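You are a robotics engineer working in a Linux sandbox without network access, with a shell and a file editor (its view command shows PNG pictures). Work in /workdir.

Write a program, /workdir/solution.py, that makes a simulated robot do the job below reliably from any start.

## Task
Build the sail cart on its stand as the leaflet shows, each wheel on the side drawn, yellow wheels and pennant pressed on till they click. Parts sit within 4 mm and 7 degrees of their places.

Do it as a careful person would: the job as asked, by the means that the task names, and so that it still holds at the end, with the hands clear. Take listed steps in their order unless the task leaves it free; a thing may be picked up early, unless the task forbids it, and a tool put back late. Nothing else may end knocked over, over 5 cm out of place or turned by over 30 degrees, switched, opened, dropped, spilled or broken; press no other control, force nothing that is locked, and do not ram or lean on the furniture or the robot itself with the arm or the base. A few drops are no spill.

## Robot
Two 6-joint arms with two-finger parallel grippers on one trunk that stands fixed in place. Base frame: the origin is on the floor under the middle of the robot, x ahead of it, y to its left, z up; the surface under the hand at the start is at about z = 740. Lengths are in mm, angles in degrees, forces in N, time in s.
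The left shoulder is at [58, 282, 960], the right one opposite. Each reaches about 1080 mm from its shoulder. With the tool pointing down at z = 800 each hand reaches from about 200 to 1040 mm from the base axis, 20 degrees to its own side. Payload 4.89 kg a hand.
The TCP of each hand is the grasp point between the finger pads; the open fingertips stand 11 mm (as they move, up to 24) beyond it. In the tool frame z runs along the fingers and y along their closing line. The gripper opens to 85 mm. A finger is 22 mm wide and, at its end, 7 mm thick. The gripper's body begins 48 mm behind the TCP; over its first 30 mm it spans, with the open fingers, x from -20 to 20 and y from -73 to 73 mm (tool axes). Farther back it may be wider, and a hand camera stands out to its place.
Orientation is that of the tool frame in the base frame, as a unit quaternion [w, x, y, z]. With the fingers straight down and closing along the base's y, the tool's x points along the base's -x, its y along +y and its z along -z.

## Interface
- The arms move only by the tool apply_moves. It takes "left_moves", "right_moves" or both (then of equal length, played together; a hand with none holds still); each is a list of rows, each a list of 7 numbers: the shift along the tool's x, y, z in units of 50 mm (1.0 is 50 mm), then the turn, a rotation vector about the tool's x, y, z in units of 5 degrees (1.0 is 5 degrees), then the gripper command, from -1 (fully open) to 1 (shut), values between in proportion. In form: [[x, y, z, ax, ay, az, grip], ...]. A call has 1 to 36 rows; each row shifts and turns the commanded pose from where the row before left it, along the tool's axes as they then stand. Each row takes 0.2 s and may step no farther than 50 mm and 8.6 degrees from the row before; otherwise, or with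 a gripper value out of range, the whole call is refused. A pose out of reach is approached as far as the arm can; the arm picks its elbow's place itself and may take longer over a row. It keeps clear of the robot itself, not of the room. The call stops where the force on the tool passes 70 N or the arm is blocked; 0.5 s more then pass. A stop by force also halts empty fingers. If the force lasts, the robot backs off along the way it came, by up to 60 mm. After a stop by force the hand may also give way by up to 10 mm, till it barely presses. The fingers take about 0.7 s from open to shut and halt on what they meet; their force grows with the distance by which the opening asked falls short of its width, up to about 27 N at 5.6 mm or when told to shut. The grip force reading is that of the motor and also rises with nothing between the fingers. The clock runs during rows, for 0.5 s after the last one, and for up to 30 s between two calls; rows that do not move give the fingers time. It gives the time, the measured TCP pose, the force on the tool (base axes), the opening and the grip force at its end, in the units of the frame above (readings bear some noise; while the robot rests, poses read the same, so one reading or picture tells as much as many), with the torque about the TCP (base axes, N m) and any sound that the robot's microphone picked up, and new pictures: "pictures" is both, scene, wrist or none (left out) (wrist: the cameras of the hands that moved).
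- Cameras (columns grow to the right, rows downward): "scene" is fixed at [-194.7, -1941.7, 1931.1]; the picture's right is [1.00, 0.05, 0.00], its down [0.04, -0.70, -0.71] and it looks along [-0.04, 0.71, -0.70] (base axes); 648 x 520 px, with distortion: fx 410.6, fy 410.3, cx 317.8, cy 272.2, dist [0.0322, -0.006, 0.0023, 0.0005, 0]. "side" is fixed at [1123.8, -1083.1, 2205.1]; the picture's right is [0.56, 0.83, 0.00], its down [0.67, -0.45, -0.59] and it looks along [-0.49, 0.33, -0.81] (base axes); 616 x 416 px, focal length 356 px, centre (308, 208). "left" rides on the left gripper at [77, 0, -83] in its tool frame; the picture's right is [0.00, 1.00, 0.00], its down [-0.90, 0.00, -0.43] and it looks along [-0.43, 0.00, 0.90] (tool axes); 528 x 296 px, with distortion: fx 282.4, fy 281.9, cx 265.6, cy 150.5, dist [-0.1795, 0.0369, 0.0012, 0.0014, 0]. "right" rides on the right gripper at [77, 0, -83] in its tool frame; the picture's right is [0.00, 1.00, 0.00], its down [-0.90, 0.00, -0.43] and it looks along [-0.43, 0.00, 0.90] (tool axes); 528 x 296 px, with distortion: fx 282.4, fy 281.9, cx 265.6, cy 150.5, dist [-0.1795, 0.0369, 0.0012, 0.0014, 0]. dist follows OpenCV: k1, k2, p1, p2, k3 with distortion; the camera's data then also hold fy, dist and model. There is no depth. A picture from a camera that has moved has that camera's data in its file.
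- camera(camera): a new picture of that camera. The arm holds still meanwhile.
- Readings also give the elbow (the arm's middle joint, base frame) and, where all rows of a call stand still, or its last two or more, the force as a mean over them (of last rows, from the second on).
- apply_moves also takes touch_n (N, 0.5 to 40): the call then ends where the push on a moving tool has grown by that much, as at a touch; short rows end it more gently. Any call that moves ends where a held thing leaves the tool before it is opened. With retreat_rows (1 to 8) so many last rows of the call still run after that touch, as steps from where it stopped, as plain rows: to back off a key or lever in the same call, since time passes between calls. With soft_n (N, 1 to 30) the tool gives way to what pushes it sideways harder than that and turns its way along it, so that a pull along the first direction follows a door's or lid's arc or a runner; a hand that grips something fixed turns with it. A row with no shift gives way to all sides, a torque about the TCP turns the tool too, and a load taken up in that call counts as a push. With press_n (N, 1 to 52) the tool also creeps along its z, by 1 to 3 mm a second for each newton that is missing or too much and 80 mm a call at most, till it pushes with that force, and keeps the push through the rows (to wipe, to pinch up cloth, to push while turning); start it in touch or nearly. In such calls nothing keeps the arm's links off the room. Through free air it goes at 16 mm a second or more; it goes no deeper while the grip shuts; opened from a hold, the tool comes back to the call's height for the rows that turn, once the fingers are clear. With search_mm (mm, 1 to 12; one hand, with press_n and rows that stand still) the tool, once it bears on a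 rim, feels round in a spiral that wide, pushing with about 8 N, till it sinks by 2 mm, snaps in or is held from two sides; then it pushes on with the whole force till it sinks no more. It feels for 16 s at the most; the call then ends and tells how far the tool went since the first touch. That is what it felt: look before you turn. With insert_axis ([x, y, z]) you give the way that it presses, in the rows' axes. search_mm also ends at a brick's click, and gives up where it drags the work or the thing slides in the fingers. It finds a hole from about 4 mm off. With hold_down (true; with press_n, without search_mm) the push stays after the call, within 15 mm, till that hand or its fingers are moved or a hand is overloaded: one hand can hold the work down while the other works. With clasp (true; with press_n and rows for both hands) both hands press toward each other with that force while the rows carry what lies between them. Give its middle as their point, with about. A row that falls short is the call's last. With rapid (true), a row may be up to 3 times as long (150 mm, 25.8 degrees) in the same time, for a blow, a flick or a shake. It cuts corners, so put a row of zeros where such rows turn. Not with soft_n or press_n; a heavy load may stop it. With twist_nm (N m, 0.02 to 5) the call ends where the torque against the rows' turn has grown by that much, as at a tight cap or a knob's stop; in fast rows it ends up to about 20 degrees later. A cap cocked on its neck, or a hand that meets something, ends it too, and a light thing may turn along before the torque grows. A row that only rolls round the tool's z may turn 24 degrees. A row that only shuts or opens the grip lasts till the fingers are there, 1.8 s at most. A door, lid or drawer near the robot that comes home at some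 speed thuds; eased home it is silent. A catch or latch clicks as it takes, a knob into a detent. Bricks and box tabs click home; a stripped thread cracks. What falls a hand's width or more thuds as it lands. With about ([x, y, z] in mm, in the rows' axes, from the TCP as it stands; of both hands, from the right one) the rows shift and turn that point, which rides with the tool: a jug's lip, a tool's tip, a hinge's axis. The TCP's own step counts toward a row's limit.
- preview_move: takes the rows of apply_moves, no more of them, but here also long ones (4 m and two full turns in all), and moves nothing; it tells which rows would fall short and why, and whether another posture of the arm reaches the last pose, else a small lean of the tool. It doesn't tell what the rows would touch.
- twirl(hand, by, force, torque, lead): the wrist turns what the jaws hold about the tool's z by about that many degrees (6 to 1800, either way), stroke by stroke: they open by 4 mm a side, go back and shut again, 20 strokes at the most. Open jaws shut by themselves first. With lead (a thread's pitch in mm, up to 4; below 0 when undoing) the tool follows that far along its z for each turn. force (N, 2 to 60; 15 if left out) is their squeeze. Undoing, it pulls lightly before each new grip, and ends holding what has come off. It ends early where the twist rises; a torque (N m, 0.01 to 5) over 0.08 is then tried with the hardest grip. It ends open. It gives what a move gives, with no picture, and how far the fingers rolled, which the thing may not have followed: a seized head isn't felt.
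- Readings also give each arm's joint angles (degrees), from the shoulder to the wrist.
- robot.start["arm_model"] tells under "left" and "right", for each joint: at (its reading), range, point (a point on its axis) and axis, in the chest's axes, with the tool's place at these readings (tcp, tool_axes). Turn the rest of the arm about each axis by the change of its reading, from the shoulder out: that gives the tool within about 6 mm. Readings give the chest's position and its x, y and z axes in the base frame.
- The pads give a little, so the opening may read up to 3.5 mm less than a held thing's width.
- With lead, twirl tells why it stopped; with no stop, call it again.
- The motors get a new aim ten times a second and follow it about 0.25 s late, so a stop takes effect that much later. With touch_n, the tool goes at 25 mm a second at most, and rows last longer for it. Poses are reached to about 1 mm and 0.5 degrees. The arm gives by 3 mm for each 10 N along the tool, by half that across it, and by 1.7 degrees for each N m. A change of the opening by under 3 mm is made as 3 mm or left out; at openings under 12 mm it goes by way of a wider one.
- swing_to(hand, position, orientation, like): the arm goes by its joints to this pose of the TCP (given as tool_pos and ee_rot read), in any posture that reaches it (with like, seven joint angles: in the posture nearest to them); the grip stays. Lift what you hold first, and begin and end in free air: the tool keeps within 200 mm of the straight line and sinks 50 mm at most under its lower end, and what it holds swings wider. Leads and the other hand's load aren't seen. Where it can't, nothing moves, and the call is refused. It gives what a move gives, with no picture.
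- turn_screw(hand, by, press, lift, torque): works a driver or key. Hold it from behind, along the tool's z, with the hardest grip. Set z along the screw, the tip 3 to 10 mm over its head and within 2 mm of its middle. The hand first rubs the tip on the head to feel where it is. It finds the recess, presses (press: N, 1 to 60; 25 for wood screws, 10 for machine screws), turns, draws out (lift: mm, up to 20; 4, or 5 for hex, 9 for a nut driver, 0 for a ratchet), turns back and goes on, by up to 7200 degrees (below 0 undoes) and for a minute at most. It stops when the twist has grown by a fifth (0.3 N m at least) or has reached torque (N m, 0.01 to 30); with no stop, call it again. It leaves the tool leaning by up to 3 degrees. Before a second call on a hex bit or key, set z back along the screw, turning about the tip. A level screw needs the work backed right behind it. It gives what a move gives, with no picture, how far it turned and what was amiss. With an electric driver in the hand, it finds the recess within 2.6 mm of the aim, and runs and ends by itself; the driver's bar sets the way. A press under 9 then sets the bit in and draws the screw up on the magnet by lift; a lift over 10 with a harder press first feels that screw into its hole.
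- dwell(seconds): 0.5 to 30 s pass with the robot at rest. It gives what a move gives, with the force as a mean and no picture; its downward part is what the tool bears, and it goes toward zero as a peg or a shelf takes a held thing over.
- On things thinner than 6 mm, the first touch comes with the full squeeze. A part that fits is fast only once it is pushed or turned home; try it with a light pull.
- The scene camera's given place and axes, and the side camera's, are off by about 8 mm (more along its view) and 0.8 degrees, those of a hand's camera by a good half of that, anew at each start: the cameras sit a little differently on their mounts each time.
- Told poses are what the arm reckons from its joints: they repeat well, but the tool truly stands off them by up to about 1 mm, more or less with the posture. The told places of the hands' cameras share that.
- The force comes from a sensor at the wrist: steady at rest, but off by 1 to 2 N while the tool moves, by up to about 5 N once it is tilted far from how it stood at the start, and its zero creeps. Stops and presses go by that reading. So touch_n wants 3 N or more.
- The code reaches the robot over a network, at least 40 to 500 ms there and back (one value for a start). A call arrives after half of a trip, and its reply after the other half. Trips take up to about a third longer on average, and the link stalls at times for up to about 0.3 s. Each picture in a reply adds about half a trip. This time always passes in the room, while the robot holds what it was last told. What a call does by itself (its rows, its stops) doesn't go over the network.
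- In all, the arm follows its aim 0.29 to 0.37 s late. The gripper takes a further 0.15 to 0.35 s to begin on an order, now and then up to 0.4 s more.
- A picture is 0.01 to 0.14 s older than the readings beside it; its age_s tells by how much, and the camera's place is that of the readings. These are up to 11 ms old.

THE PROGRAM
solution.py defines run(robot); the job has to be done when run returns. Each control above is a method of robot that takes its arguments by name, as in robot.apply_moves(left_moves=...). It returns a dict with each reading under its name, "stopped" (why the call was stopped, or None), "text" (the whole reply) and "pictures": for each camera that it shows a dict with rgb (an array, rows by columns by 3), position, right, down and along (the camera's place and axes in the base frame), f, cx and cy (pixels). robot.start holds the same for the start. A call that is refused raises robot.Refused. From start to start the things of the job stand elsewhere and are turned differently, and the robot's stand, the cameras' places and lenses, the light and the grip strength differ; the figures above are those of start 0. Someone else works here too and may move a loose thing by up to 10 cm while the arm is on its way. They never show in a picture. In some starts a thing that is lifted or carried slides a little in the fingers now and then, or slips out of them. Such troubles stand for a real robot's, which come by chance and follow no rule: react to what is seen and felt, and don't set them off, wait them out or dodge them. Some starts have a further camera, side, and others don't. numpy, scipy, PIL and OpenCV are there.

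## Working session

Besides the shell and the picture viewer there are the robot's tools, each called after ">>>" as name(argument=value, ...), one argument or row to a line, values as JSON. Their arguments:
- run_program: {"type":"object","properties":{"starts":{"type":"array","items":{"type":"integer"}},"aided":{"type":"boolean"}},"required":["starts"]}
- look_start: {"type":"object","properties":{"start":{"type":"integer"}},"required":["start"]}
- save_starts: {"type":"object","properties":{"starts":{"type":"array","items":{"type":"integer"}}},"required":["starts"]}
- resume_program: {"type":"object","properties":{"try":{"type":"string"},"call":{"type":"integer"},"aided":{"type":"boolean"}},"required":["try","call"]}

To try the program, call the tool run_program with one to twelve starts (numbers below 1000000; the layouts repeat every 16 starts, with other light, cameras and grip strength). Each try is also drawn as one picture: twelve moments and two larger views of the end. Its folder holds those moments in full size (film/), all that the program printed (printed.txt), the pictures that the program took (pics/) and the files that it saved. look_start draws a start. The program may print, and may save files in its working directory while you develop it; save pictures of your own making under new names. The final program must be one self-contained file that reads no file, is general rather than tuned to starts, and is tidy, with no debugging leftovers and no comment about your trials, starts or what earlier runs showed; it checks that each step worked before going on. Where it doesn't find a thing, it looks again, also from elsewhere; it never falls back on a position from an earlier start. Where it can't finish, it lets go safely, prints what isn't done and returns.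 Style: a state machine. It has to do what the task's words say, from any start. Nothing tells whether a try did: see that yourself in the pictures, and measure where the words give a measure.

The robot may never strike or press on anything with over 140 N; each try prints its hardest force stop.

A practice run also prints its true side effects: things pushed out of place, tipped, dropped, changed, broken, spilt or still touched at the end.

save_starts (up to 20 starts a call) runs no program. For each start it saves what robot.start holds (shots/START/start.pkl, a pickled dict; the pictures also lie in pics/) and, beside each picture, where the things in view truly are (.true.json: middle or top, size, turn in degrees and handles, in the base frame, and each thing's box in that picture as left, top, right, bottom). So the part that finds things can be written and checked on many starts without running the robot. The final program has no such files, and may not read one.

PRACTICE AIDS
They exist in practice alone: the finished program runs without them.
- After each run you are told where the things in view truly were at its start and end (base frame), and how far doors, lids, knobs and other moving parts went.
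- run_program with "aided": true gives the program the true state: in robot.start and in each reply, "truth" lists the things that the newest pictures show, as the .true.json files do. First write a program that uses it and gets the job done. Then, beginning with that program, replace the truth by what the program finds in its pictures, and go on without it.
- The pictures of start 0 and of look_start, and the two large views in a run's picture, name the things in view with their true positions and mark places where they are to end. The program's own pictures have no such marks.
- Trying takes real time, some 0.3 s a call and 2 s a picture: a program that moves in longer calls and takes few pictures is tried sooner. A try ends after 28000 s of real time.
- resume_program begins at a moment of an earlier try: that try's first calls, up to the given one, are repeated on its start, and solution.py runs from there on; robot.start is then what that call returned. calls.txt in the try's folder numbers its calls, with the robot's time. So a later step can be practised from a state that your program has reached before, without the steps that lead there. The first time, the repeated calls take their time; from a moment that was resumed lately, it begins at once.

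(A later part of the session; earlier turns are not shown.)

```bash
cd /workdir; cat src/1_geo.py src/2_models.py
```

```text
"""Builds the sail cart as its leaflet shows: axles, beads, yellow wheels, seat, nose, mast, sail, pennant.

Every thing is modelled by convex pieces. The hand cameras are calibrated on the chassis, and the models are
fitted to the edges in their pictures. A planner picks grasps, hand-overs and paths that keep clear of the rest.
The state machine at the end of the file runs the steps and checks each. Lengths are in mm, angles in degrees.
"""
from collections import namedtuple
from functools import cached_property, lru_cache

import cv2
import numpy as np
from scipy.spatial import ConvexHull
from scipy.spatial.transform import Rotation

# ---------------------------------------------------------------- geometry

X, Y, Z = np.eye(3)


def norm(v):
    return np.linalg.norm(v, axis=-1)


def unit(v):
    return np.asarray(v, float) / (norm(v)[..., None] + 1e-12)


def angle(a, b):
    return np.degrees(np.arccos(np.clip((unit(a) * unit(b)).sum(-1), -1, 1)))


def turn(axis, degrees):
    return Rotation.from_rotvec(np.multiply.outer(degrees, axis), degrees=True).as_matrix()


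def turn_onto(a, b):
    """The least turn that takes the direction a to b."""
    axis = np.cross(a, b)
    return turn(unit(axis if norm(axis) > 1e-6 else np.cross(a, (0.6, 0.8, 0.1))), angle(a, b))


def rotvec(R):
    return Rotation.from_matrix(R).as_rotvec(degrees=True)


def pose(position=(0, 0, 0), rotation=np.eye(3)):
    """One pose, or a stack of them, as 4 x 4 matrices."""
    T = np.zeros(np.broadcast_shapes(np.shape(position)[:-1], np.shape(rotation)[:-2]) + (4, 4))
    T[..., :3, :3], T[..., :3, 3], T[..., 3, 3] = rotation, position, 1
    return T


def inv(T):
    return np.linalg.inv(T)


def apply(T, points):
    points = np.asarray(points, float)
    if points.ndim == 1:
        return T[..., :3, :3] @ points + T[..., :3, 3]
    return points @ np.swapaxes(T[..., :3, :3], -1, -2) + T[..., None, :3, 3]


def twist(v):
    """The pose for three shifts and three turns."""
    return pose(v[:3], turn(v[3:], 1))


def untwist(T):
    return np.concatenate([T[..., :3, 3], rotvec(T[..., :3, :3])], -1)


def box(x, y, z):
    return np.array([[a, b, c] for a in x for b in y for c in z], float)


def ring(radius, z, n):
    a = np.arange(n) * 2 * np.pi / n
    radius *= 2 / (1 + np.cos(np.pi / n))
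    return np.c_[radius * np.cos(a), radius * np.sin(a), np.full(n, z)]


def lathe(n, *profile):
    return np.vstack([ring(radius, z, n) for radius, z in profile])


def rectangle(x, y, z):
    return box(x, y, [z])[[0, 1, 3, 2]]


class Solid:
    """A convex piece of a thing: its corners, face planes and edges."""

    def __init__(self, points, colour=None, grain=3.):
        hull = ConvexHull(points)
        planes = hull.equations
        face = (np.abs(planes[:, None] - planes[None]).max(2) < 1e-5).argmax(1)
        self.colour, self.grain, self.volume = colour, grain, hull.volume
        self.points, self.planes = points[hull.vertices], planes[np.unique(face)]
        self.low, self.high = points.min(0), points.max(0)
        self.middle, self.radius = (self.low + self.high) / 2, norm(self.high - self.low) / 2
        self.edges = np.array([[*points[np.delete(hull.simplices[i], k)], planes[i, :3], planes[j, :3]]
                               for i, near in enumerate(hull.neighbors) for k, j in enumerate(near)
                               if i < j and face[i] != face[j]])

    def heights(self, points):
        return points @ self.planes[:, :3].T + self.planes[:, 3]

    @cached_property
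    def cloud(self):
        """Points all over the surface."""
        axes = [np.arange(a + 0.4, b + self.grain / 2, self.grain) for a, b in zip(self.low, self.high)]
        grid = np.stack(np.meshgrid(*axes), -1).reshape(-1, 3)
        heights = self.heights(grid)
        grid -= self.planes[heights.argmax(1), :3] * heights.max(1)[:, None]
        grid = grid[(np.abs(heights.max(1)) < self.grain / 2) & (self.heights(grid).max(1) < 0.05)]
        lines = [np.linspace(a, b, int(norm(b - a) / self.grain) + 2)[1:-1] for a, b, m, n in self.edges if m @ n < 0.8]
        return np.vstack([self.points, grid, *lines])

    def hides(self, eye, points, margin):
        """Which of the points the piece, grown by margin, hides from the eye."""
        sight, centre = points - eye, self.middle - eye
        nearest = np.clip(sight @ centre / (sight * sight).sum(1), 0, 1)[:, None] * sight
        hidden = norm(nearest - centre) < self.radius + 2 * max(margin, 0)
        if hidden.any():
            a, b = self.heights(eye) - margin, self.heights(points[hidden]) - margin
            t = a / (a - b + 1e-12)
            enter, leave = np.where(b < a, t, 0).max(1), np.where(b >= a, t, 1).min(1)
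            hidden[hidden] = (enter > 0) & (enter < np.minimum(leave, 1))
        return hidden


class Shape:
    """Convex pieces, and the rims of holes as (outline, face normal)."""

    def __init__(self, solids, rims=()):
        self.solids, self.rims = solids, rims
        self.middles, self.radii = np.array([s.middle for s in solids]), np.array([s.radius for s in solids])
        edges = [solid.edges for solid in solids]
        edges += [[[a, b, n, n] for a, b in zip(line, np.roll(line, 1, 0))] for line, n in rims]
        self.owner = np.concatenate([np.full(len(e), i) for i, e in enumerate(edges)])
        self.edges = np.vstack(edges)
        self.sharp = ((self.edges[:, 2] * self.edges[:, 3]).sum(1) < 0.8) | (self.owner >= len(solids))
        self.points = np.vstack([solid.points for solid in solids])
        self.low, self.high = self.points.min(0), self.points.max(0)
        self.middle, self.radius = (self.low + self.high) / 2, norm(self.high - self.low) / 2

    @cached_property
    def cloud(self):
        return np.vstack([solid.cloud for solid in self.solids])

    def gaps(self, points, cap):
        """How far each point is outside the shape (never more than it truly is), up to cap."""
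        result = np.full(len(points), float(cap))
        near = np.flatnonzero(((points > self.low - cap) & (points < self.high + cap)).all(1))
        for solid in self.solids if len(near) else ():
            outside = norm(np.maximum(np.maximum(solid.low - points[near], points[near] - solid.high), 0))
            close, outside = near[outside < cap], outside[outside < cap]
            gap = np.maximum(solid.heights(points[close]).max(1), np.where(outside > 0, outside, -np.inf))
            result[close] = np.minimum(result[close], gap)
        return result

    def visible(self, eye, spacing):
        """Points on the edges seen from the eye: place, edge direction, outward side (of outlines), piece."""
        a, b, n0, n1 = self.edges.transpose(1, 0, 2)
        sight = eye - (a + b) / 2
        f0, f1 = (n0 * unit(sight)).sum(1), (n1 * unit(sight)).sum(1)
        outline = (f0 > 0) != (f1 > 0)
        keep = np.flatnonzero(outline | (self.sharp & (np.minimum(f0, f1) > 0.12)))
        seen = norm(np.cross(b - a, sight)) / norm(sight) ** 2
        count = np.round(seen[keep] / spacing + 0.3).astype(int)
        e = np.repeat(keep, count)
        along = (np.arange(len(e)) - np.repeat(np.cumsum(count) - count, count) + 0.5) / np.repeat(count, count)
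        points = a[e] + (b - a)[e] * along[:, None]
        free = np.ones(len(e), bool)
        for i, solid in enumerate(self.solids):
            free &= (self.owner[e] == i) | ~solid.hides(eye, points, -0.1)
        e = e[free]
        return points[free], unit(b - a)[e], (n0 + n1)[e] * outline[e, None], self.owner[e]


def gaps(points, bodies, cap=20.):
    """How far each point is from the nearest of the bodies, given as (shape, pose), up to cap."""
    flat = points.reshape(-1, 3)
    result = np.full(len(flat), float(cap))
    for shape, T in bodies:
        result = np.minimum(result, shape.gaps((flat - T[:3, 3]) @ T[:3, :3], cap))
    return result.reshape(points.shape[:-1])


def clearance(shape, poses, bodies, cap=6.):
    """The least gap, up to cap, between the bodies and a shape at each of its poses; coarse pieces count as nearer."""
    least = np.full(len(poses), float(cap))
    for body, T in bodies:
        local = inv(T) @ poses
        middles = apply(local, shape.middles)
        near = norm(np.maximum(np.maximum(body.low - middles, middles - body.high), 0)) < shape.radii + cap + 6
        for i in np.flatnonzero(near.any(0)):
            solid, which = shape.solids[i], near[:, i] & (least > -3)
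            points, allowance = apply(local[which], solid.cloud), (solid.grain - 3) / 1.5
            gap = body.gaps(points.reshape(-1, 3), cap + allowance).reshape(points.shape[:2]).min(1) - allowance
            least[which] = np.minimum(least[which], gap)
    return least


def hidden(eye, points, bodies, margin=0.):
    """Which of the points the bodies hide from the eye."""
    result = np.zeros(len(points), bool)
    for shape, T in bodies:
        back = inv(T)
        local_eye, local = apply(back, eye), apply(back, points)
        for solid in shape.solids:
            result |= solid.hides(local_eye, local, margin)
    return result


# ---------------------------------------------------------------- the hand, the board and the parts

TABLE_Z, BOARD_Z, DECK_Z = 740., 751., 799.
CAMERA = pose((77, 0, -83), turn(Y, -25.5) @ turn(Z, 90))
DOWN = turn(Y, 180)
ACROSS = turn(X, -90)


def fingertip(opening):
    """How far the fingertips stand beyond the TCP."""
    return np.sqrt(57.3 ** 2 - (opening / 2 - 5.1) ** 2) - 32.8


def link(half_width, radius, *joints):
    return np.vstack([ring(radius, 0, 8)[:, [2, 0, 1]] + (x, y, z) for y, z in joints for x in (-half_width, half_width)])


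@lru_cache(None)
def pads(opening):
    h, t = opening / 2, fingertip(opening)
    return Shape([Solid(box((-11, 11), (s * h, s * (h + 6.7)), (t - 37.5, t))) for s in (-1, 1)])


@lru_cache(None)
def knuckles(opening):
    h, t = opening / 2, fingertip(opening)
    crank = np.radians(34) - np.arcsin((h - 5.1) / 57.3)
    drive = (30.6 + 31.7 * np.cos(crank), 31.7 * np.sin(crank) - 83.5)
    pieces = [(box((-7.5, 7.5), (h + 6.7, h + 13.5), (t - 40, t - 4)), 3.),
              (link(14, 6.5, (h + 7.7, t - 45), (h + 25.6, t - 50.8), drive, (30.6, -83.5)), 6.),
              (link(19.5, 6, (h + 7.7, t - 45), (13.2, -77.5)), 6.)]
    return Shape([Solid(points * (1, s, 1), grain=grain) for points, grain in pieces for s in (-1, 1)])


HOUSING = [Solid(np.vstack([box((-20, 20), (-20, 20), [-48]), box((-20, 20), (-43, 43), (-72, -95))]), grain=6.),
           Solid(lathe(12, (39, -82), (40, -200)), grain=12.),
           Solid(box((-57, -35), (-20, 20), (-123, -82)), grain=8.),
           Solid(apply(CAMERA, box((-18, 18), (-14, 14), (-33, -4))), grain=6.),
           Solid(link(6, 6, (35, -124), (78, -104))[:, [1, 0, 2]], grain=8.)]


@lru_cache(None)
def gripper(opening):
    return Shape(pads(opening).solids + knuckles(opening).solids + HOUSING)


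def spread(width, room=7):
    """The opening with which the fingers go round a thing of this width."""
    return int(max(round(width + 2 * room), 16))


# The cart's frame lies in the middle of the deck's top, x towards the nose, y to the yellow wheels' side.
AXLE_X, AXLE_Z, SEAT_X, NOSE_X, MAST_X, MAST_Z = (60., -60.), -18., -50., 68., 18., -8.
DECK = Solid(box((-90, 90), (-22, 22), (-12, 0)), 'wood')
SOCKET = Solid(box((6, 30), (-12, 12), (0, 12)), 'brown')
TUBES = [Solid(lathe(20, (6.5, -28), (6.5, 28)) @ ACROSS.T + (x, 0, AXLE_Z), 'teal') for x in AXLE_X]
CHASSIS = Shape([DECK, SOCKET, *TUBES],
                [(rectangle((13.75, 22.25), (-4.25, 4.25), 12), Z), (rectangle((-60.3, -39.7), (-5.25, 5.25), 0), Z),
                 (rectangle((62.75, 73.25), (-10.3, 10.3), 0), Z)])
STAND = Shape([Solid(box((-40, 40), (-30, 30), (-48, -7)), 'wood')])
CHASSIS_ON_STAND = Shape(CHASSIS.solids + STAND.solids, CHASSIS.rims)
BOARD = Shape([Solid(box((-420, 420), (-170, 170), (-59, -48)))])
TABLE = Shape([Solid(box((-640, 640), (-210, 600), (-100, -59)))])
HOLDERS = Shape([Solid(box((173, 207), (-94, -66), (-48, -38)), 'wood'), Solid(box((256, 284), (-97, -63), (-48, -38)), 'wood'),
                 Solid(box((177, 203), (87, 113), (-48, -27)), 'wood')])
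PINS = Shape([Solid(box((x - r, x + r), (y - r, y + r), (-48, top)), 'wood')
              for x, y, r, top in [(355, -80, 2.5, -41), (-297, 30, 2.5, -41), (-350, 30, 2.5, -41), (310, 70, 4, -20)]])
LABEL = Shape([Solid(box((-57, 57), (-168, -145), (-49, -47.9)), 'white')])
LEAFLET = Shape([Solid(np.vstack([box((-290, 290), (190, 430), [-59]), box((-290, 290), (325, 430), [215])]))])
WALL = Shape([Solid(box((-760, -670), (-900, 600), (-100, 700)))])
MAST_HOME, SAIL_HOME = pose((190, 100, -48)), pose((310, 70, -48), turn(Z, -90))


Grasp = namedtuple('Grasp', 'tool width cost fit_cost family')


class Kind:
    """A kind of part: its shape, the colour to find it by, how it goes in, and where it may be gripped.

    It goes in by travel along its own z, and mouth is the point that meets its partner first. A site is (middle of
    the contact, closing axis, width, cost to carry by, cost to fit by, holds), and a hold is (how far the contact
    is behind the fingertips, how far off the pads' middle, cost).
    """

    def __init__(self, name, shape, colour, travel=0., mouth=0., sites=(), turns=1):
        self.name, self.shape, self.colour, self.sites, self.is_round = name, shape, colour, sites, turns > 4
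        self.travel, self.mouth = travel, mouth * Z
        self.spins = pose(rotation=turn(Z, np.arange(turns) * 360 / turns))
        self.colours = sorted({solid.colour for solid in shape.solids} - {None})
        self.centre = np.average([s.points.mean(0) for s in shape.solids], 0, [s.volume for s in shape.solids])

    @cached_property
    def rests(self):
        """The directions, in the part's frame, that can point up while it lies still; upright comes first."""
        hull, ups = Solid(self.shape.points), [Z]
        heights = hull.heights(self.centre)
        for plane, height in sorted(zip(hull.planes, heights), key=lambda face: -face[1]):
            up = -plane[:3]
            up = np.array([np.hypot(*up[:2]), 0, up[2]]) if self.is_round else up
            if hull.heights(self.centre - plane[:3] * height).max() < 0.3 and angle(ups, up).min() > 14:
                ups.append(up)
        return np.array(ups)

    @cached_property
    def grasps(self):
        """The ways to grip the part, leaving out those that differ only by one of its spins."""
        found = []
        for site, (middle, closing, width, carry_cost, fit_cost, holds) in enumerate(self.sites):
            closing = unit(closing)
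            first = unit(np.cross(closing, X if abs(closing[1]) > 0.5 else Y))
            for y in (closing,) if len(self.spins) > 1 and not closing[2] else (closing, -closing):
                for z in turn(y, np.arange(0, 360, 15)) @ first:
                    x = np.cross(y, z)
                    for depth, offset, cost in holds:
                        for side in {offset, -offset}:
                            G = pose(middle - z * (fingertip(width) - depth) - x * side, np.c_[x, y, z])
                            cloud = apply(inv(G), self.shape.cloud)
                            if (gripper(round(width + 3.4)).gaps(cloud, 2).min() > 1.2 and all(
                                    gripper(spread(width)).gaps(cloud + Z * back, 3).min() > 2 for back in (0, 15, 30))):
                                found.append(Grasp(G, round(width), carry_cost + cost, fit_cost, (site, depth, offset)))
        return found


def sail_panels():
    x = np.array([-9.4, -0.3, 5.5, 8.5, 8.5, 5.5, -0.3, -9.4])
    low, high = np.linspace(-62.3, 62.3, 8), np.linspace(-44.1, 44.1, 8)
    return [Solid(np.array([[x[k] - t, y[k], z] for k in (i, i + 1) for t in (0, 1.2) for y, z in ((low, 3.5), (high, 100.3))]),
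                  'blue' if i % 2 else None) for i in range(7)]


NEVER = np.inf
RIM_HOLDS, END_HOLDS, DEEP_HOLD = [(4.5, 0, 0.4), (9, 0, 0), (4.5, 6, 0.8)], [(2.5, 0, 0), (7, 8.5, 0)], [(12, 0, 0)]
CART = Kind('chassis', CHASSIS_ON_STAND, 'wood')
AXLE = Kind('axle', Shape([Solid(lathe(36, (25.8, 0.2), (25.8, 12.4)), 'red'), Solid(lathe(20, (6.8, 12.4), (6.8, 25)), 'red'),
                           Solid(lathe(12, (2.5, 25), (2.5, 104)), 'wood')]), 'red', 78.5, 104,
            [((0, 0, 6.3), Y, 52, 0, 0, RIM_HOLDS), *[((0, 0, z), Y, 5, cost, NEVER, DEEP_HOLD) for z, cost in ((48, 0), (68, 0), (88, 0.5))]], 24)
BEAD = Kind('bead', Shape([Solid(lathe(20, (6.9, 0.1), (6.9, 11.9)), 'white')], [(ring(3, 0.1, 12), -Z), (ring(3, 11.9, 12), Z)]),
            'white', -22, 0,
            [((0, 0, 6), Y, 14, 0, 0, [(4.5, 0, 0.2), (8, 0, 0), (4.5, 6, 0.6)]), *[((0, 0, z), Y, 14, 0.5, 0, END_HOLDS) for z in (2.5, 9.5)]], 24)
WHEEL = Kind('yellow wheel', Shape([Solid(lathe(36, (25.9, 0.3), (25.9, 12.7)), 'yellow')], [(ring(2.85, 0.3, 12), -Z)]), 'yellow', -9.5, 0,
             [((0, 0, 6.5), Y, 52, 0, 0, RIM_HOLDS), ((17, 0, 6.5), Z, 13, 0.1, NEVER, [(7, 0, 0)])], 24)
SEAT = Kind('seat', Shape([Solid(box((-18, 18), (-17, 17), (0, 11.7)), 'green'), Solid(box((-10, 10), (-5, 5), (-8.7, 0)), 'green'),
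                           Solid(np.vstack([box((-17.7, -10.9), (-17, 17), [11.7]), box((-24, -17.4), (-17, 17), [38])]), 'green')]),
            'green', -9, -9,
            [((-3, 0, 7), Y, 34, 0, 0, [(4.5, 0, 0), (9, 0, 0)]), ((-18.3, 0, 28), (0.97, 0, 0.24), 6.5, 0.6, 0.3, [(8, 0, 0)]),
             ((-17.5, 0, 26), Y, 34, 1.2, 0.3, [(6, 0, 0)]), ((8, 0, 1.5), Z, 20.5, 1.5, NEVER, [(6, 0, 0)])])
NOSE = Kind('nose', Shape([Solid(np.vstack([box((-16, 7.8), (-19, 19), (0, 18)), box([34.2], (-5, 5), (0, 4.7))]), 'purple'),
                           Solid(box((-4.9, 4.9), (-10, 10), (-9, 0)), 'purple')]), 'purple', -9, -9,
            [((-3, 0, 9), Y, 38, 0, 0, [(6, 0, 0), (11, 0, 0.1)]), ((0, 0, 4.5), Z, 27, 1, NEVER, [(8, 0, 0)]),
             ((9.1, 0, 2.5), X, 50, 3, NEVER, [(5, 0, 0)]), ((0, 0, -5), Y, 20, 1.5, NEVER, [(3, 0, 0), (8, 8, 0)])])
MAST = Kind('mast', Shape([Solid(np.vstack([box((-4, 4), (-4, 4), (0, 166.5)), box((-3, 3), (-3, 3), [169.8])]), 'timber'),
                           Solid(box((-8, 8), (-8, 8), (36, 47)), 'timber'), Solid(lathe(12, (1.95, 169.8), (1.95, 178)), 'timber')]),
            'timber', MAST_Z - 12, 0,
            [((0, 0, z), Y, 8, cost, 0, DEEP_HOLD) for z, cost in ((16, 1), (70, 0), (105, 0), (150, 0.2))], 4)
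SAIL = Kind('sail', Shape([Solid(box((-7.5, 7.5), (-7.5, 7.5), (0, 120)), 'wood'), *sail_panels()],
                          [(rectangle((-4.4, 4.4), (-4.4, 4.4), 120), Z), (rectangle((-4.4, 4.4), (-4.4, 4.4), 0), -Z)]), 'blue', -131, 0,
            [((0, 0, 112), Y, 15, 0, 0, [(9, 0, 0), (6, 4, 0.3), (12, 4, 0.1)]), ((0, 0, 112), X, 15, 0.3, 0, [(9, 0, 0), (6, 4, 0.3)]),
             *[((-3, 0, z), Y, 15, 1, 0, [(5, 0, 0)]) for z in (30, 70)]])
PENNANT = Kind('pennant', Shape([Solid(lathe(20, (6.9, 0), (6.9, 17), (3.8, 20)), 'orange'),
                                 Solid(np.array([[x, y, z] for y in (-1, 1) for x, z in ((6, 3.5), (6, 18), (32.5, 11))], float), 'orange')],
                                [(ring(2.3, 0, 12), -Z)]), 'orange', -8, 0,
               [((0, 0, 10), Z, 20, 0.5, NEVER, [(5.5, 0, 0), (5.5, 4.5, 0.1), (9, 4.5, 0.1)]),
                ((0, 0, 10), Y, 14, 0, 0, [(6, 0, 0), (6, 4.5, 0.2)]), ((15, 0, 11), Y, 2, 0.4, 0, [(5, 0, 0), (9, 6, 0), (5, 5, 0.1)])])
BEAD.spins = np.vstack([BEAD.spins, BEAD.spins @ pose((0, 0, 12), DOWN)])
```

```bash
cd /workdir; cat src/3_kin.py src/4_vision.py
```

```text
# ---------------------------------------------------------------- the arms' kinematics

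SIDE = {'left': 1, 'right': -1}
OTHER = {'left': 'right', 'right': 'left'}
UPPER_ARM, FOREARM, WRIST_LINK, WRIST_OFFSET, HAND_LENGTH = 425., 392., 100., 134., 242.
JOINT_LOW, JOINT_HIGH = np.array([-100, -60, 16, -30, 18, -171]), np.array([100, 105, 155, 262, 162, 171])


def shoulder(hand):
    return np.array([60., 420. * SIDE[hand], 960.])


def joints_for(hand, T):
    """The six joint angles for tool poses; a pose out of reach gives a straight elbow."""
    s, x, z = SIDE[hand], T[..., :3, 0], T[..., :3, 2]
    w = T[..., :3, 3] - HAND_LENGTH * z - shoulder(hand)
    out = np.sqrt(np.maximum(w[..., 0] ** 2 + w[..., 1] ** 2 - WRIST_OFFSET ** 2, 1))
    heading = np.arctan2(w[..., 1], w[..., 0]) + s * np.arctan2(WRIST_OFFSET, out)
    ahead = np.stack([np.cos(heading), np.sin(heading), 0 * heading], -1)
    across = np.cross(Z, ahead)
    wrist = unit(np.cross(z, across))
    r, h = out - WRIST_LINK * (wrist * ahead).sum(-1), w[..., 2] - WRIST_LINK * wrist[..., 2]
    elbow = np.arccos(np.clip((r * r + h * h - UPPER_ARM ** 2 - FOREARM ** 2) / (2 * UPPER_ARM * FOREARM), -1, 1))
    lift = np.arctan2(r, h) - np.arctan2(FOREARM * np.sin(elbow), UPPER_ARM + FOREARM * np.cos(elbow))
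    pitch = lift + elbow - np.arctan2(-wrist[..., 2], (wrist * ahead).sum(-1))
    swing = np.pi / 2 + np.arcsin(np.clip(s * (z * across).sum(-1), -1, 1))
    roll = np.arctan2(s * (np.cross(wrist, x) * z).sum(-1), -(wrist * x).sum(-1))
    return np.degrees(np.stack([-s * heading, lift, elbow, pitch, swing, roll], -1))


def arm_at(hand, joints):
    """Tool poses for joint angles, and the corners of the arm's chain from the shoulder to the wrist."""
    s = SIDE[hand]
    base, lift, elbow, pitch, swing, roll = np.moveaxis(np.radians(joints), -1, 0)[..., None]
    ahead = np.cos(base) * X - s * np.sin(base) * Y
    across = np.cross(Z, ahead)
    wrist = np.cos(lift + elbow - pitch) * ahead - np.sin(lift + elbow - pitch) * Z
    z = np.sin(swing) * np.cross(across, wrist) - s * np.cos(swing) * across
    x = -np.cos(roll) * wrist + s * np.sin(roll) * np.cross(z, wrist)
    inward = -s * WRIST_OFFSET * across
    chain = np.cumsum(np.stack([shoulder(hand) + inward, UPPER_ARM * (np.sin(lift) * ahead + np.cos(lift) * Z), -inward,
                                FOREARM * (np.sin(lift + elbow) * ahead + np.cos(lift + elbow) * Z), inward,
                                WRIST_LINK * wrist], -2), -2)
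    return pose(chain[..., 5, :] + HAND_LENGTH * z, np.stack([x, np.cross(z, x), z], -1)), chain


def strain(hand, T):
    """A cost that grows as tool poses come near the joints' limits, and is infinite beyond them."""
    joints = joints_for(hand, T)
    slack = np.minimum(joints - JOINT_LOW, JOINT_HIGH - joints)
    return np.where((slack > 0).all(-1), (np.maximum(1 - slack / 22, 0) ** 2).sum(-1), np.inf)


def arm_balls(hand, T):
    """Centres and radii of balls that cover the arm, up to the gripper's body, for tool poses."""
    chain = arm_at(hand, joints_for(hand, T))[1]
    chain = np.concatenate([chain, apply(T, [[0, 0, -110]])], -2)
    links = [(0.3, 1, 8, 60), (0, 1, 3, 62), (0, 1, 11, 48), (-0.1, 1, 4, 47), (-0.2, 1, 4, 47), (-0.2, 1, 5, 46)]
    centres = [chain[..., i, None, :] + np.linspace(a, b, n)[:, None] * (chain[..., i + 1, None, :] - chain[..., i, None, :])
               for i, (a, b, n, _) in enumerate(links)]
    return np.concatenate(centres, -2), np.concatenate([np.full(n, float(r)) for _, _, n, r in links])


# ---------------------------------------------------------------- pictures, and fitting the models to them

BOARD_RGB = np.array([92., 103., 112.])
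HUES = {'red': (358, 12, 0.33), 'orange': (21, 10, 0.28), 'brown': (16, 11, 0.25), 'wood': (39, 12, 0.17),
        'timber': (29, 23, 0.17), 'yellow': (50, 8, 0.55), 'green': (132, 22, 0.25), 'teal': (172, 16, 0.35),
        'blue': (219, 14, 0.42), 'purple': (266, 20, 0.25)}
CANVAS = np.array([660, 372])
FREE, RESTING = (15, 15, 15, 20, 20, 20), (15, 15, 0.8, 1.5, 1.5, 20)


class Unknown:
    """A pose to be estimated: a guess, changed by three shifts and three turns in a frame, each with a spread."""

    def __init__(self, guess, spread, frame=None):
        self.frame = guess if frame is None else frame
        self.rest, self.spread, self.change = inv(self.frame) @ guess, np.array(spread, float), np.zeros(6)

    @property
    def value(self):
        return self.frame @ twist(self.change) @ self.rest


class Camera:
    """What is learnt about a hand's camera: how it sits on the hand, its colour cast, and how far off its arm reckons."""

    def __init__(self):
        self.mount, self.gain, self.offset = Unknown(CAMERA, (6, 6, 6, 1, 1, 1)), None, np.zeros(3)


class Picture:
    """A hand camera's picture, freed of distortion. hands lists the grippers as they stood, as (shape, pose)."""

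    def __init__(self, data, camera, hands):
        self.camera, self.hands, self.masks = camera, hands, {}
        axes = Rotation.from_matrix(np.array([data['right'], data['down'], data['along']]).T).as_matrix()
        self.tool = pose(data['position'] + camera.offset, axes) @ inv(CAMERA)
        self.slip = Unknown(np.eye(4), (0.25, 0.25, 0.25, 0.04, 0.04, 0.04))
        self.f = data['f']
        lens = np.array([[self.f, 0, data['cx']], [0, data.get('fy', self.f), data['cy']], [0, 0, 1]])
        ideal = np.array([[self.f, 0, CANVAS[0] / 2], [0, self.f, CANVAS[1] / 2], [0, 0, 1]])
        u, v = cv2.initUndistortRectifyMap(lens, np.array(data.get('dist', np.zeros(5))), None, ideal, CANVAS, cv2.CV_32FC1)
        height, width = data['rgb'].shape[:2]
        self.framed = (u > 1) & (u < width - 2) & (v > 1) & (v < height - 2)
        rgb = cv2.remap(data['rgb'].astype(np.float32), u, v, cv2.INTER_CUBIC, borderMode=cv2.BORDER_REPLICATE)
        if camera.gain is None:
            camera.gain = 128 / np.median(rgb[self.framed], 0)
        self.rgb = cv2.GaussianBlur(rgb * camera.gain.astype(np.float32), (0, 0), 0.6)

    @property
    def view(self):
        return self.tool @ self.slip.value @ self.camera.mount.value

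    @property
    def eye(self):
        return self.view[:3, 3]

    def project(self, points):
        local = apply(inv(self.view), points)
        return local[..., :2] / np.maximum(local[..., 2:], 1) * self.f + CANVAS / 2

    def ray(self, pixel):
        return unit(self.view[:3, :3] @ np.append((pixel - CANVAS / 2) / self.f, 1))

    def on_level(self, pixel, z):
        ray = self.ray(pixel)
        return self.eye + ray * (z - self.eye[2]) / min(ray[2], -0.05)

    def shows(self, points, bodies=(), margin=0.):
        """Which of the points are in the picture and hidden by neither a hand nor one of the bodies."""
        u, v = np.clip(self.project(points), 0, CANVAS - 1).astype(int).T
        framed = self.framed[v, u] & (u > 0) & (v > 0) & (u < CANVAS[0] - 1) & (v < CANVAS[1] - 1)
        return framed & ~hidden(self.eye, points, self.hands, 0.7) & ~hidden(self.eye, points, bodies, margin)

    def cover(self, bodies, chosen=lambda solid, distance: True):
        """The pixels that the bodies' chosen pieces take up."""
        mask, back = np.zeros(CANVAS[::-1], np.uint8), inv(self.view)
        for shape, T in bodies:
            for solid in shape.solids:
                local = apply(back @ T, solid.points)
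                if local[:, 2].min() > 5 and chosen(solid, norm(local.mean(0))):
                    fill(mask, local[:, :2] / local[:, 2:] * self.f + CANVAS / 2, 1)
        return mask

    @cached_property
    def open(self):
        """The pixels that show the room rather than a hand."""
        return self.framed & (cv2.dilate(self.cover(self.hands), np.ones((3, 3))) == 0)

    def likeness(self, colour, distance=None):
        """From 0 to 1, how well each pixel has the colour. White is what is lighter than all round it, in bead-sized spots."""
        spot = colour == 'white' and int(5.5 * self.f / (distance or self.eye[2] - BOARD_Z)) * 4 + 1
        if (colour, spot) not in self.masks:
            hue, saturation, value = cv2.split(cv2.cvtColor(np.maximum(self.rgb, 1), cv2.COLOR_RGB2HSV))
            if spot:
                ground = cv2.morphologyEx(cv2.GaussianBlur(value, (0, 0), 1.2), cv2.MORPH_OPEN, np.ones((spot, spot)))
                level = np.maximum(1.12 * ground, (ground + cv2.dilate(value, np.ones((spot // 2,) * 2))) / 2)
                terms = [(value / level - 1) / 0.08 + 0.5, (0.17 - saturation) / 0.06 + 0.5]
            else:
                middle, tolerance, least = HUES[colour]
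                terms = [(tolerance - np.abs((hue - middle + 180) % 360 - 180)) / 5 + 0.5, (saturation - least) / 0.1 + 0.5]
            self.masks[colour, spot] = np.clip(np.minimum(*terms), 0, 1).astype(np.float32)
        return self.masks[colour, spot]

    def edges(self, shape, T, bodies, reach):
        """Points on the shape's edges, the edges' normals in the picture, where they show within reach, and how clearly."""
        points, along, outward, owner = shape.visible(apply(inv(T), self.eye), 2.5 / self.f)
        points = apply(T, points)
        keep = self.shows(points, bodies, 0.2) if len(points) else np.zeros(0, bool)
        points, along, outward, owner = points[keep], along[keep] @ T[:3, :3].T, outward[keep] @ T[:3, :3].T, owner[keep]
        pixels = self.project(points)
        if not len(points):
            return points, pixels, pixels, np.zeros(0)
        tangent = unit(self.project(points + along * 0.01) - pixels)
        normal = tangent[:, ::-1] * (-1, 1)
        normal *= np.where(((self.project(points + outward * 0.01) - pixels) * normal).sum(1) < 0, -1, 1)[:, None]
        steps = np.arange(-reach - 2, reach + 2.01, 0.5)
        lines = pixels[:, None] + steps[:, None] * normal[:, None]

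        def profile(image, which=slice(None)):
            maps = [(lines[which] + k * tangent[which, None]).astype(np.float32) for k in (-1, 0, 1)]
            return sum(cv2.remap(image, m[..., 0], m[..., 1], cv2.INTER_CUBIC) for m in maps) / 3

        colours = profile(self.rgb)
        slope = norm(colours[:, 4:-2] - colours[:, 2:-4])
        score = np.sqrt(slope) * np.exp(-0.5 * (steps[3:-3] / (0.7 * reach)) ** 2)
        for i, solid in enumerate(shape.solids):
            which = (owner == i) & (norm(outward) > 0)
            if solid.colour in HUES and which.any():
                like = np.clip(profile(self.likeness(solid.colour), which), 0, 1)
                score[which] *= (0.15 + like[:, :-6]) * (1.4 - like[:, 6:])
        peaks = (slope[:, 1:-1] >= slope[:, :-2]) & (slope[:, 1:-1] > slope[:, 2:]) & (slope[:, 1:-1] > 5)
        best = (score[:, 1:-1] * peaks).argmax(1) + 1
        a, b, c = (slope[np.arange(len(best)), best + k] for k in (-1, 0, 1))
        offset = steps[best + 3] + np.clip(0.25 * (a - c) / (a - 2 * b + c - 1e-6), -0.5, 0.5)
        return points, normal, pixels + offset[:, None] * normal, np.minimum(b / 25, 1) * peaks.any(1)


def fill(mask, corners, value):
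    hull = cv2.convexHull(np.clip(corners * 16, -1e5, 1e5).astype(np.int32))
    cv2.fillConvexPoly(mask, hull, value, shift=4)


def fit(pictures, things, bodies=(), reaches=(6, 4, 2.5, 1.5, 1.5), mounts=False):
    """Fits things, given as (shape, Unknown), to the pictures' edges; gives the share of each one's edges that agree."""
    unknowns = [u for _, u in things] + [p.slip for p in pictures] + [p.camera.mount for p in pictures if mounts]
    unknowns = list(dict.fromkeys(unknowns))
    columns = {u: slice(6 * i, 6 * i + 6) for i, u in enumerate(unknowns)}
    prior = np.concatenate([u.spread for u in unknowns]) ** -2.
    for picture in pictures:
        picture.slip.change = np.zeros(6)
    for reach in reaches:
        rows, errors, trusts, agree, seen = [], [], [], np.zeros(len(things)), np.full(len(things), 1e-6)
        placed = [(shape, u.value) for shape, u in things]
        for picture in pictures:
            for i, (shape, u) in enumerate(things):
                points, normal, found, clear = picture.edges(*placed[i], [*bodies, *placed[:i], *placed[i + 1:]], reach)
                pixels = picture.project(points)
                pull = np.stack([((picture.project(points + 0.01 * axis) - pixels) * normal).sum(1) / 0.01 for axis in (X, Y, Z)], 1)
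                J = np.zeros((len(points), len(prior)))
                for v, frame, sign in [(u, u.frame, 1), (picture.slip, picture.tool, -1), (picture.camera.mount, picture.tool @ CAMERA, -1)]:
                    if v in columns:
                        lever = np.radians(np.cross(points - apply(frame, v.change[:3]), pull))
                        J[:, columns[v]] = sign * np.c_[pull @ frame[:3, :3], lever @ frame[:3, :3]]
                rows.append(J)
                errors.append(((pixels - found) * normal).sum(1))
                trusts.append(clear)
                agree[i] += np.exp(-0.5 * (errors[-1] / 0.8) ** 2) @ np.sqrt(clear)
                seen[i] += len(clear)
        J, error, trust = np.vstack(rows), np.concatenate(errors), np.concatenate(trusts)
        change, step = np.concatenate([u.change for u in unknowns]), np.zeros(len(prior))
        for scale in np.linspace(0.5, 0.2, 6) * reach:
            weight = trust / (1 + ((error + J @ step) / scale) ** 2) / max(0.6, 0.3 * reach) ** 2
            step = -np.linalg.solve(J.T @ (J * weight[:, None]) + np.diag(prior), J.T @ (weight * error) + prior * change)
        for u in unknowns:
            u.change = u.change + step[columns[u]]
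    return agree / seen


class Window:
    """A small piece of a picture round a place, with the evidence for and against a kind's colours."""

    def __init__(self, picture, kind, place, search, bodies):
        self.picture, self.kind, self.back, distance = picture, kind, inv(picture.view), norm(place - picture.eye)
        pixel = picture.project(place)
        pixels_per_mm = picture.f / distance * (1 + (norm(pixel - CANVAS / 2) / picture.f) ** 2)
        radius = (kind.shape.radius + norm(kind.centre - kind.shape.middle)) * pixels_per_mm * 1.1
        self.scale = min((12 + 5 * np.sqrt(kind.shape.radius)) / radius, 1.5)
        self.half, self.pad = int(radius * self.scale) + 2, int(search * pixels_per_mm * self.scale) + 1
        self.corner = pixel - (self.half + self.pad) / self.scale
        covered = picture.cover(bodies, lambda solid, far: far < distance or solid.colour in kind.colours)
        known = (picture.open & (covered == 0)).astype(np.float32)
        warp, size = np.c_[np.eye(2), -self.corner] * self.scale, (2 * (self.half + self.pad) + 1,) * 2
        self.known = cv2.warpAffine(known, warp, size)
        self.evidence = np.dstack([cv2.warpAffine((2 * picture.likeness(c, distance) - 1) * known, warp, size) for c in kind.colours])

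    def draw(self, T, pad):
        """The kind's colours at this pose, in a window with this much padding; white shows only where it faces up."""
        shape, size, eye = self.kind.shape, 2 * (self.half + pad) + 1, apply(inv(T), self.picture.eye)
        labels, camera = np.zeros((size, size), np.uint8), self.back @ T

        def paint(points, label):
            local = apply(camera, points)
            pixels = local[:, :2] / np.maximum(local[:, 2:], 1) * self.picture.f + CANVAS / 2
            fill(labels, (pixels - self.corner) * self.scale + pad - self.pad, label)

        for solid in sorted(shape.solids, key=lambda solid: -solid.heights(eye).max()):
            points = solid.points
            if solid.colour == 'white':
                lit = (solid.planes[:, :3] @ T[2, :3] > 0.35) & (solid.heights(eye) > 0)
                points = points[(solid.heights(points)[:, lit] > -0.01).any(1)]
            if len(points):
                paint(points, self.kind.colours.index(solid.colour) + 1 if solid.colour else 0)
        for outline, normal in shape.rims:
            if (eye - outline[0]) @ normal > 0:
                paint(outline, 0)
        return (labels[..., None] == np.arange(1, len(self.kind.colours) + 1)).astype(np.float32)

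    def slide(self, T):
        """The best overlap as the drawing slides over the window, and the ray to the part's centre there."""
        _, score, _, at = cv2.minMaxLoc(cv2.matchTemplate(self.evidence, self.draw(T, 0), cv2.TM_CCORR))
        pixel = self.picture.project(apply(T, self.kind.centre)) + (np.array(at) - self.pad) / self.scale
        return score, self.picture.ray(pixel)

    def overlap(self, T):
        """The areas where the drawing and the colours agree, that either takes up, and of the whole drawing."""
        drawn = self.draw(T, self.pad)
        halo = cv2.dilate(drawn, np.ones((9, 9))).reshape(drawn.shape) - drawn
        present = (self.evidence + self.known[..., None]) / 2
        return np.array([(drawn * present).sum(), (drawn * self.known[..., None] + halo * present).sum(), drawn.sum()])


def agreement(windows, T):
    """From 0 to 1, how well the colours bear out a pose."""
    shared, either, drawn = sum(window.overlap(T) for window in windows)
    return shared / max(either, 0.3 * drawn, 1)


def attitudes(kind, ups):
    """Rotations with each of these directions up, turned every way."""
    yaws = np.arange(0, 360, 6 if kind.shape.radius > 80 and len(ups) < 40 else 15 if len(ups) < 40 else 24)
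    return np.vstack([turn(Z, yaws[:1] if kind.is_round and abs(up[2]) > 0.99 else yaws) @ turn_onto(up, Z) for up in ups])


def all_ups(kind):
    k = np.arange(90) + 0.5
    z, around = (np.cos(np.radians(np.arange(0, 181, 4.5))), 0) if kind.is_round else (1 - k / 45, 2.39996 * k)
    return np.c_[np.sqrt(1 - z * z) * np.cos(around), np.sqrt(1 - z * z) * np.sin(around), z]


def candidates(kind, windows, place, rotations, floor, count):
    """The few poses whose colours fit best; with a floor's height, the part is taken to rest on it."""
    heights = (kind.centre - kind.shape.points) @ rotations[:, 2].T
    centres = np.tile(place, (len(rotations), 1))
    if floor is not None:
        centres[:, 2] = floor + heights.max(0)
    poses = pose(centres - rotations @ kind.centre, rotations)
    first = [windows[0].slide(T) for T in pose(place - rotations @ kind.centre, rotations)]
    scored = []
    for i in np.argsort([-score for score, _ in first])[:12 * count]:
        level = np.diag([0.001, 0.001, 0.001 if floor is None else 3])
        A, b = level.copy(), level @ centres[i]
        for window in windows:
            ray = window.slide(pose(place - rotations[i] @ kind.centre, rotations[i]))[1]
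            across = np.eye(3) - np.outer(ray, ray)
            A, b = A + across, b + across @ window.picture.eye
        poses[i, :3, 3] += np.linalg.solve(A, b) - centres[i]
        scored.append((-agreement(windows, poses[i]), i))
    chosen = []
    for _, i in sorted(scored):
        axes = slice(2, 3) if kind.is_round else slice(0, 3)
        if all(angle(rotations[i].T[axes], T[:3, :3].T[axes]).max() > 25 for T in chosen):
            chosen.append(poses[i])
    return chosen[:count]


def refine(kind, pictures, windows, T, spread, bodies):
    """A pose fitted to the edges from a rough one, and its merit from 0 to 1."""
    unknown = Unknown(T, spread, pose(apply(T, kind.centre)))
    reach = float(np.clip(round(0.2 * kind.shape.radius * pictures[0].f / norm(T[:3, 3] - pictures[0].eye)), 3, 10))
    edges = fit(pictures, [(kind.shape, unknown)], bodies, (reach, reach, 4, 3, 2, 1.5, 1.5))[0]
    return (edges + agreement(windows, unknown.value)) / 2, unknown.value


def recognise(kind, pictures, place, bodies, floors, search=25):
    """The merit and the pose of a part that lies near the place, resting at one of the floors' heights or any other way."""
    best = 0, None
    for ups, level, spread in [(kind.rests, floor, RESTING) for floor in floors] + [(all_ups(kind), None, FREE)]:
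        if level is None and (best[0] > 0.85 or floors and best[0] < 0.3):
            break
        windows = [Window(picture, kind, place, search, bodies) for picture in pictures]
        for T in candidates(kind, windows, place, attitudes(kind, ups), level, 4):
            merit, T = refine(kind, pictures, windows, T, spread, bodies)
            merit += 0.02 * (level is not None) + 0.02 * (T[2, 2] > 0.7)
            if merit > best[0]:
                best = merit, T
        place = place if best[0] < 0.4 else apply(best[1], kind.centre)
    return best


def blobs(picture, colour, ignore):
    """The middle pixel, the area and the length of each patch of a colour, leaving out the pixels to ignore."""
    mask = ((picture.likeness(colour) > 0.5) & picture.open & (ignore == 0)).astype(np.uint8)
    _, _, stats, middles = cv2.connectedComponentsWithStats(cv2.morphologyEx(mask, cv2.MORPH_CLOSE, np.ones((5, 5))))
    return [(middle, area, max(w, h)) for middle, (_, _, w, h, area) in zip(middles[1:], stats[1:]) if area > 12]
```

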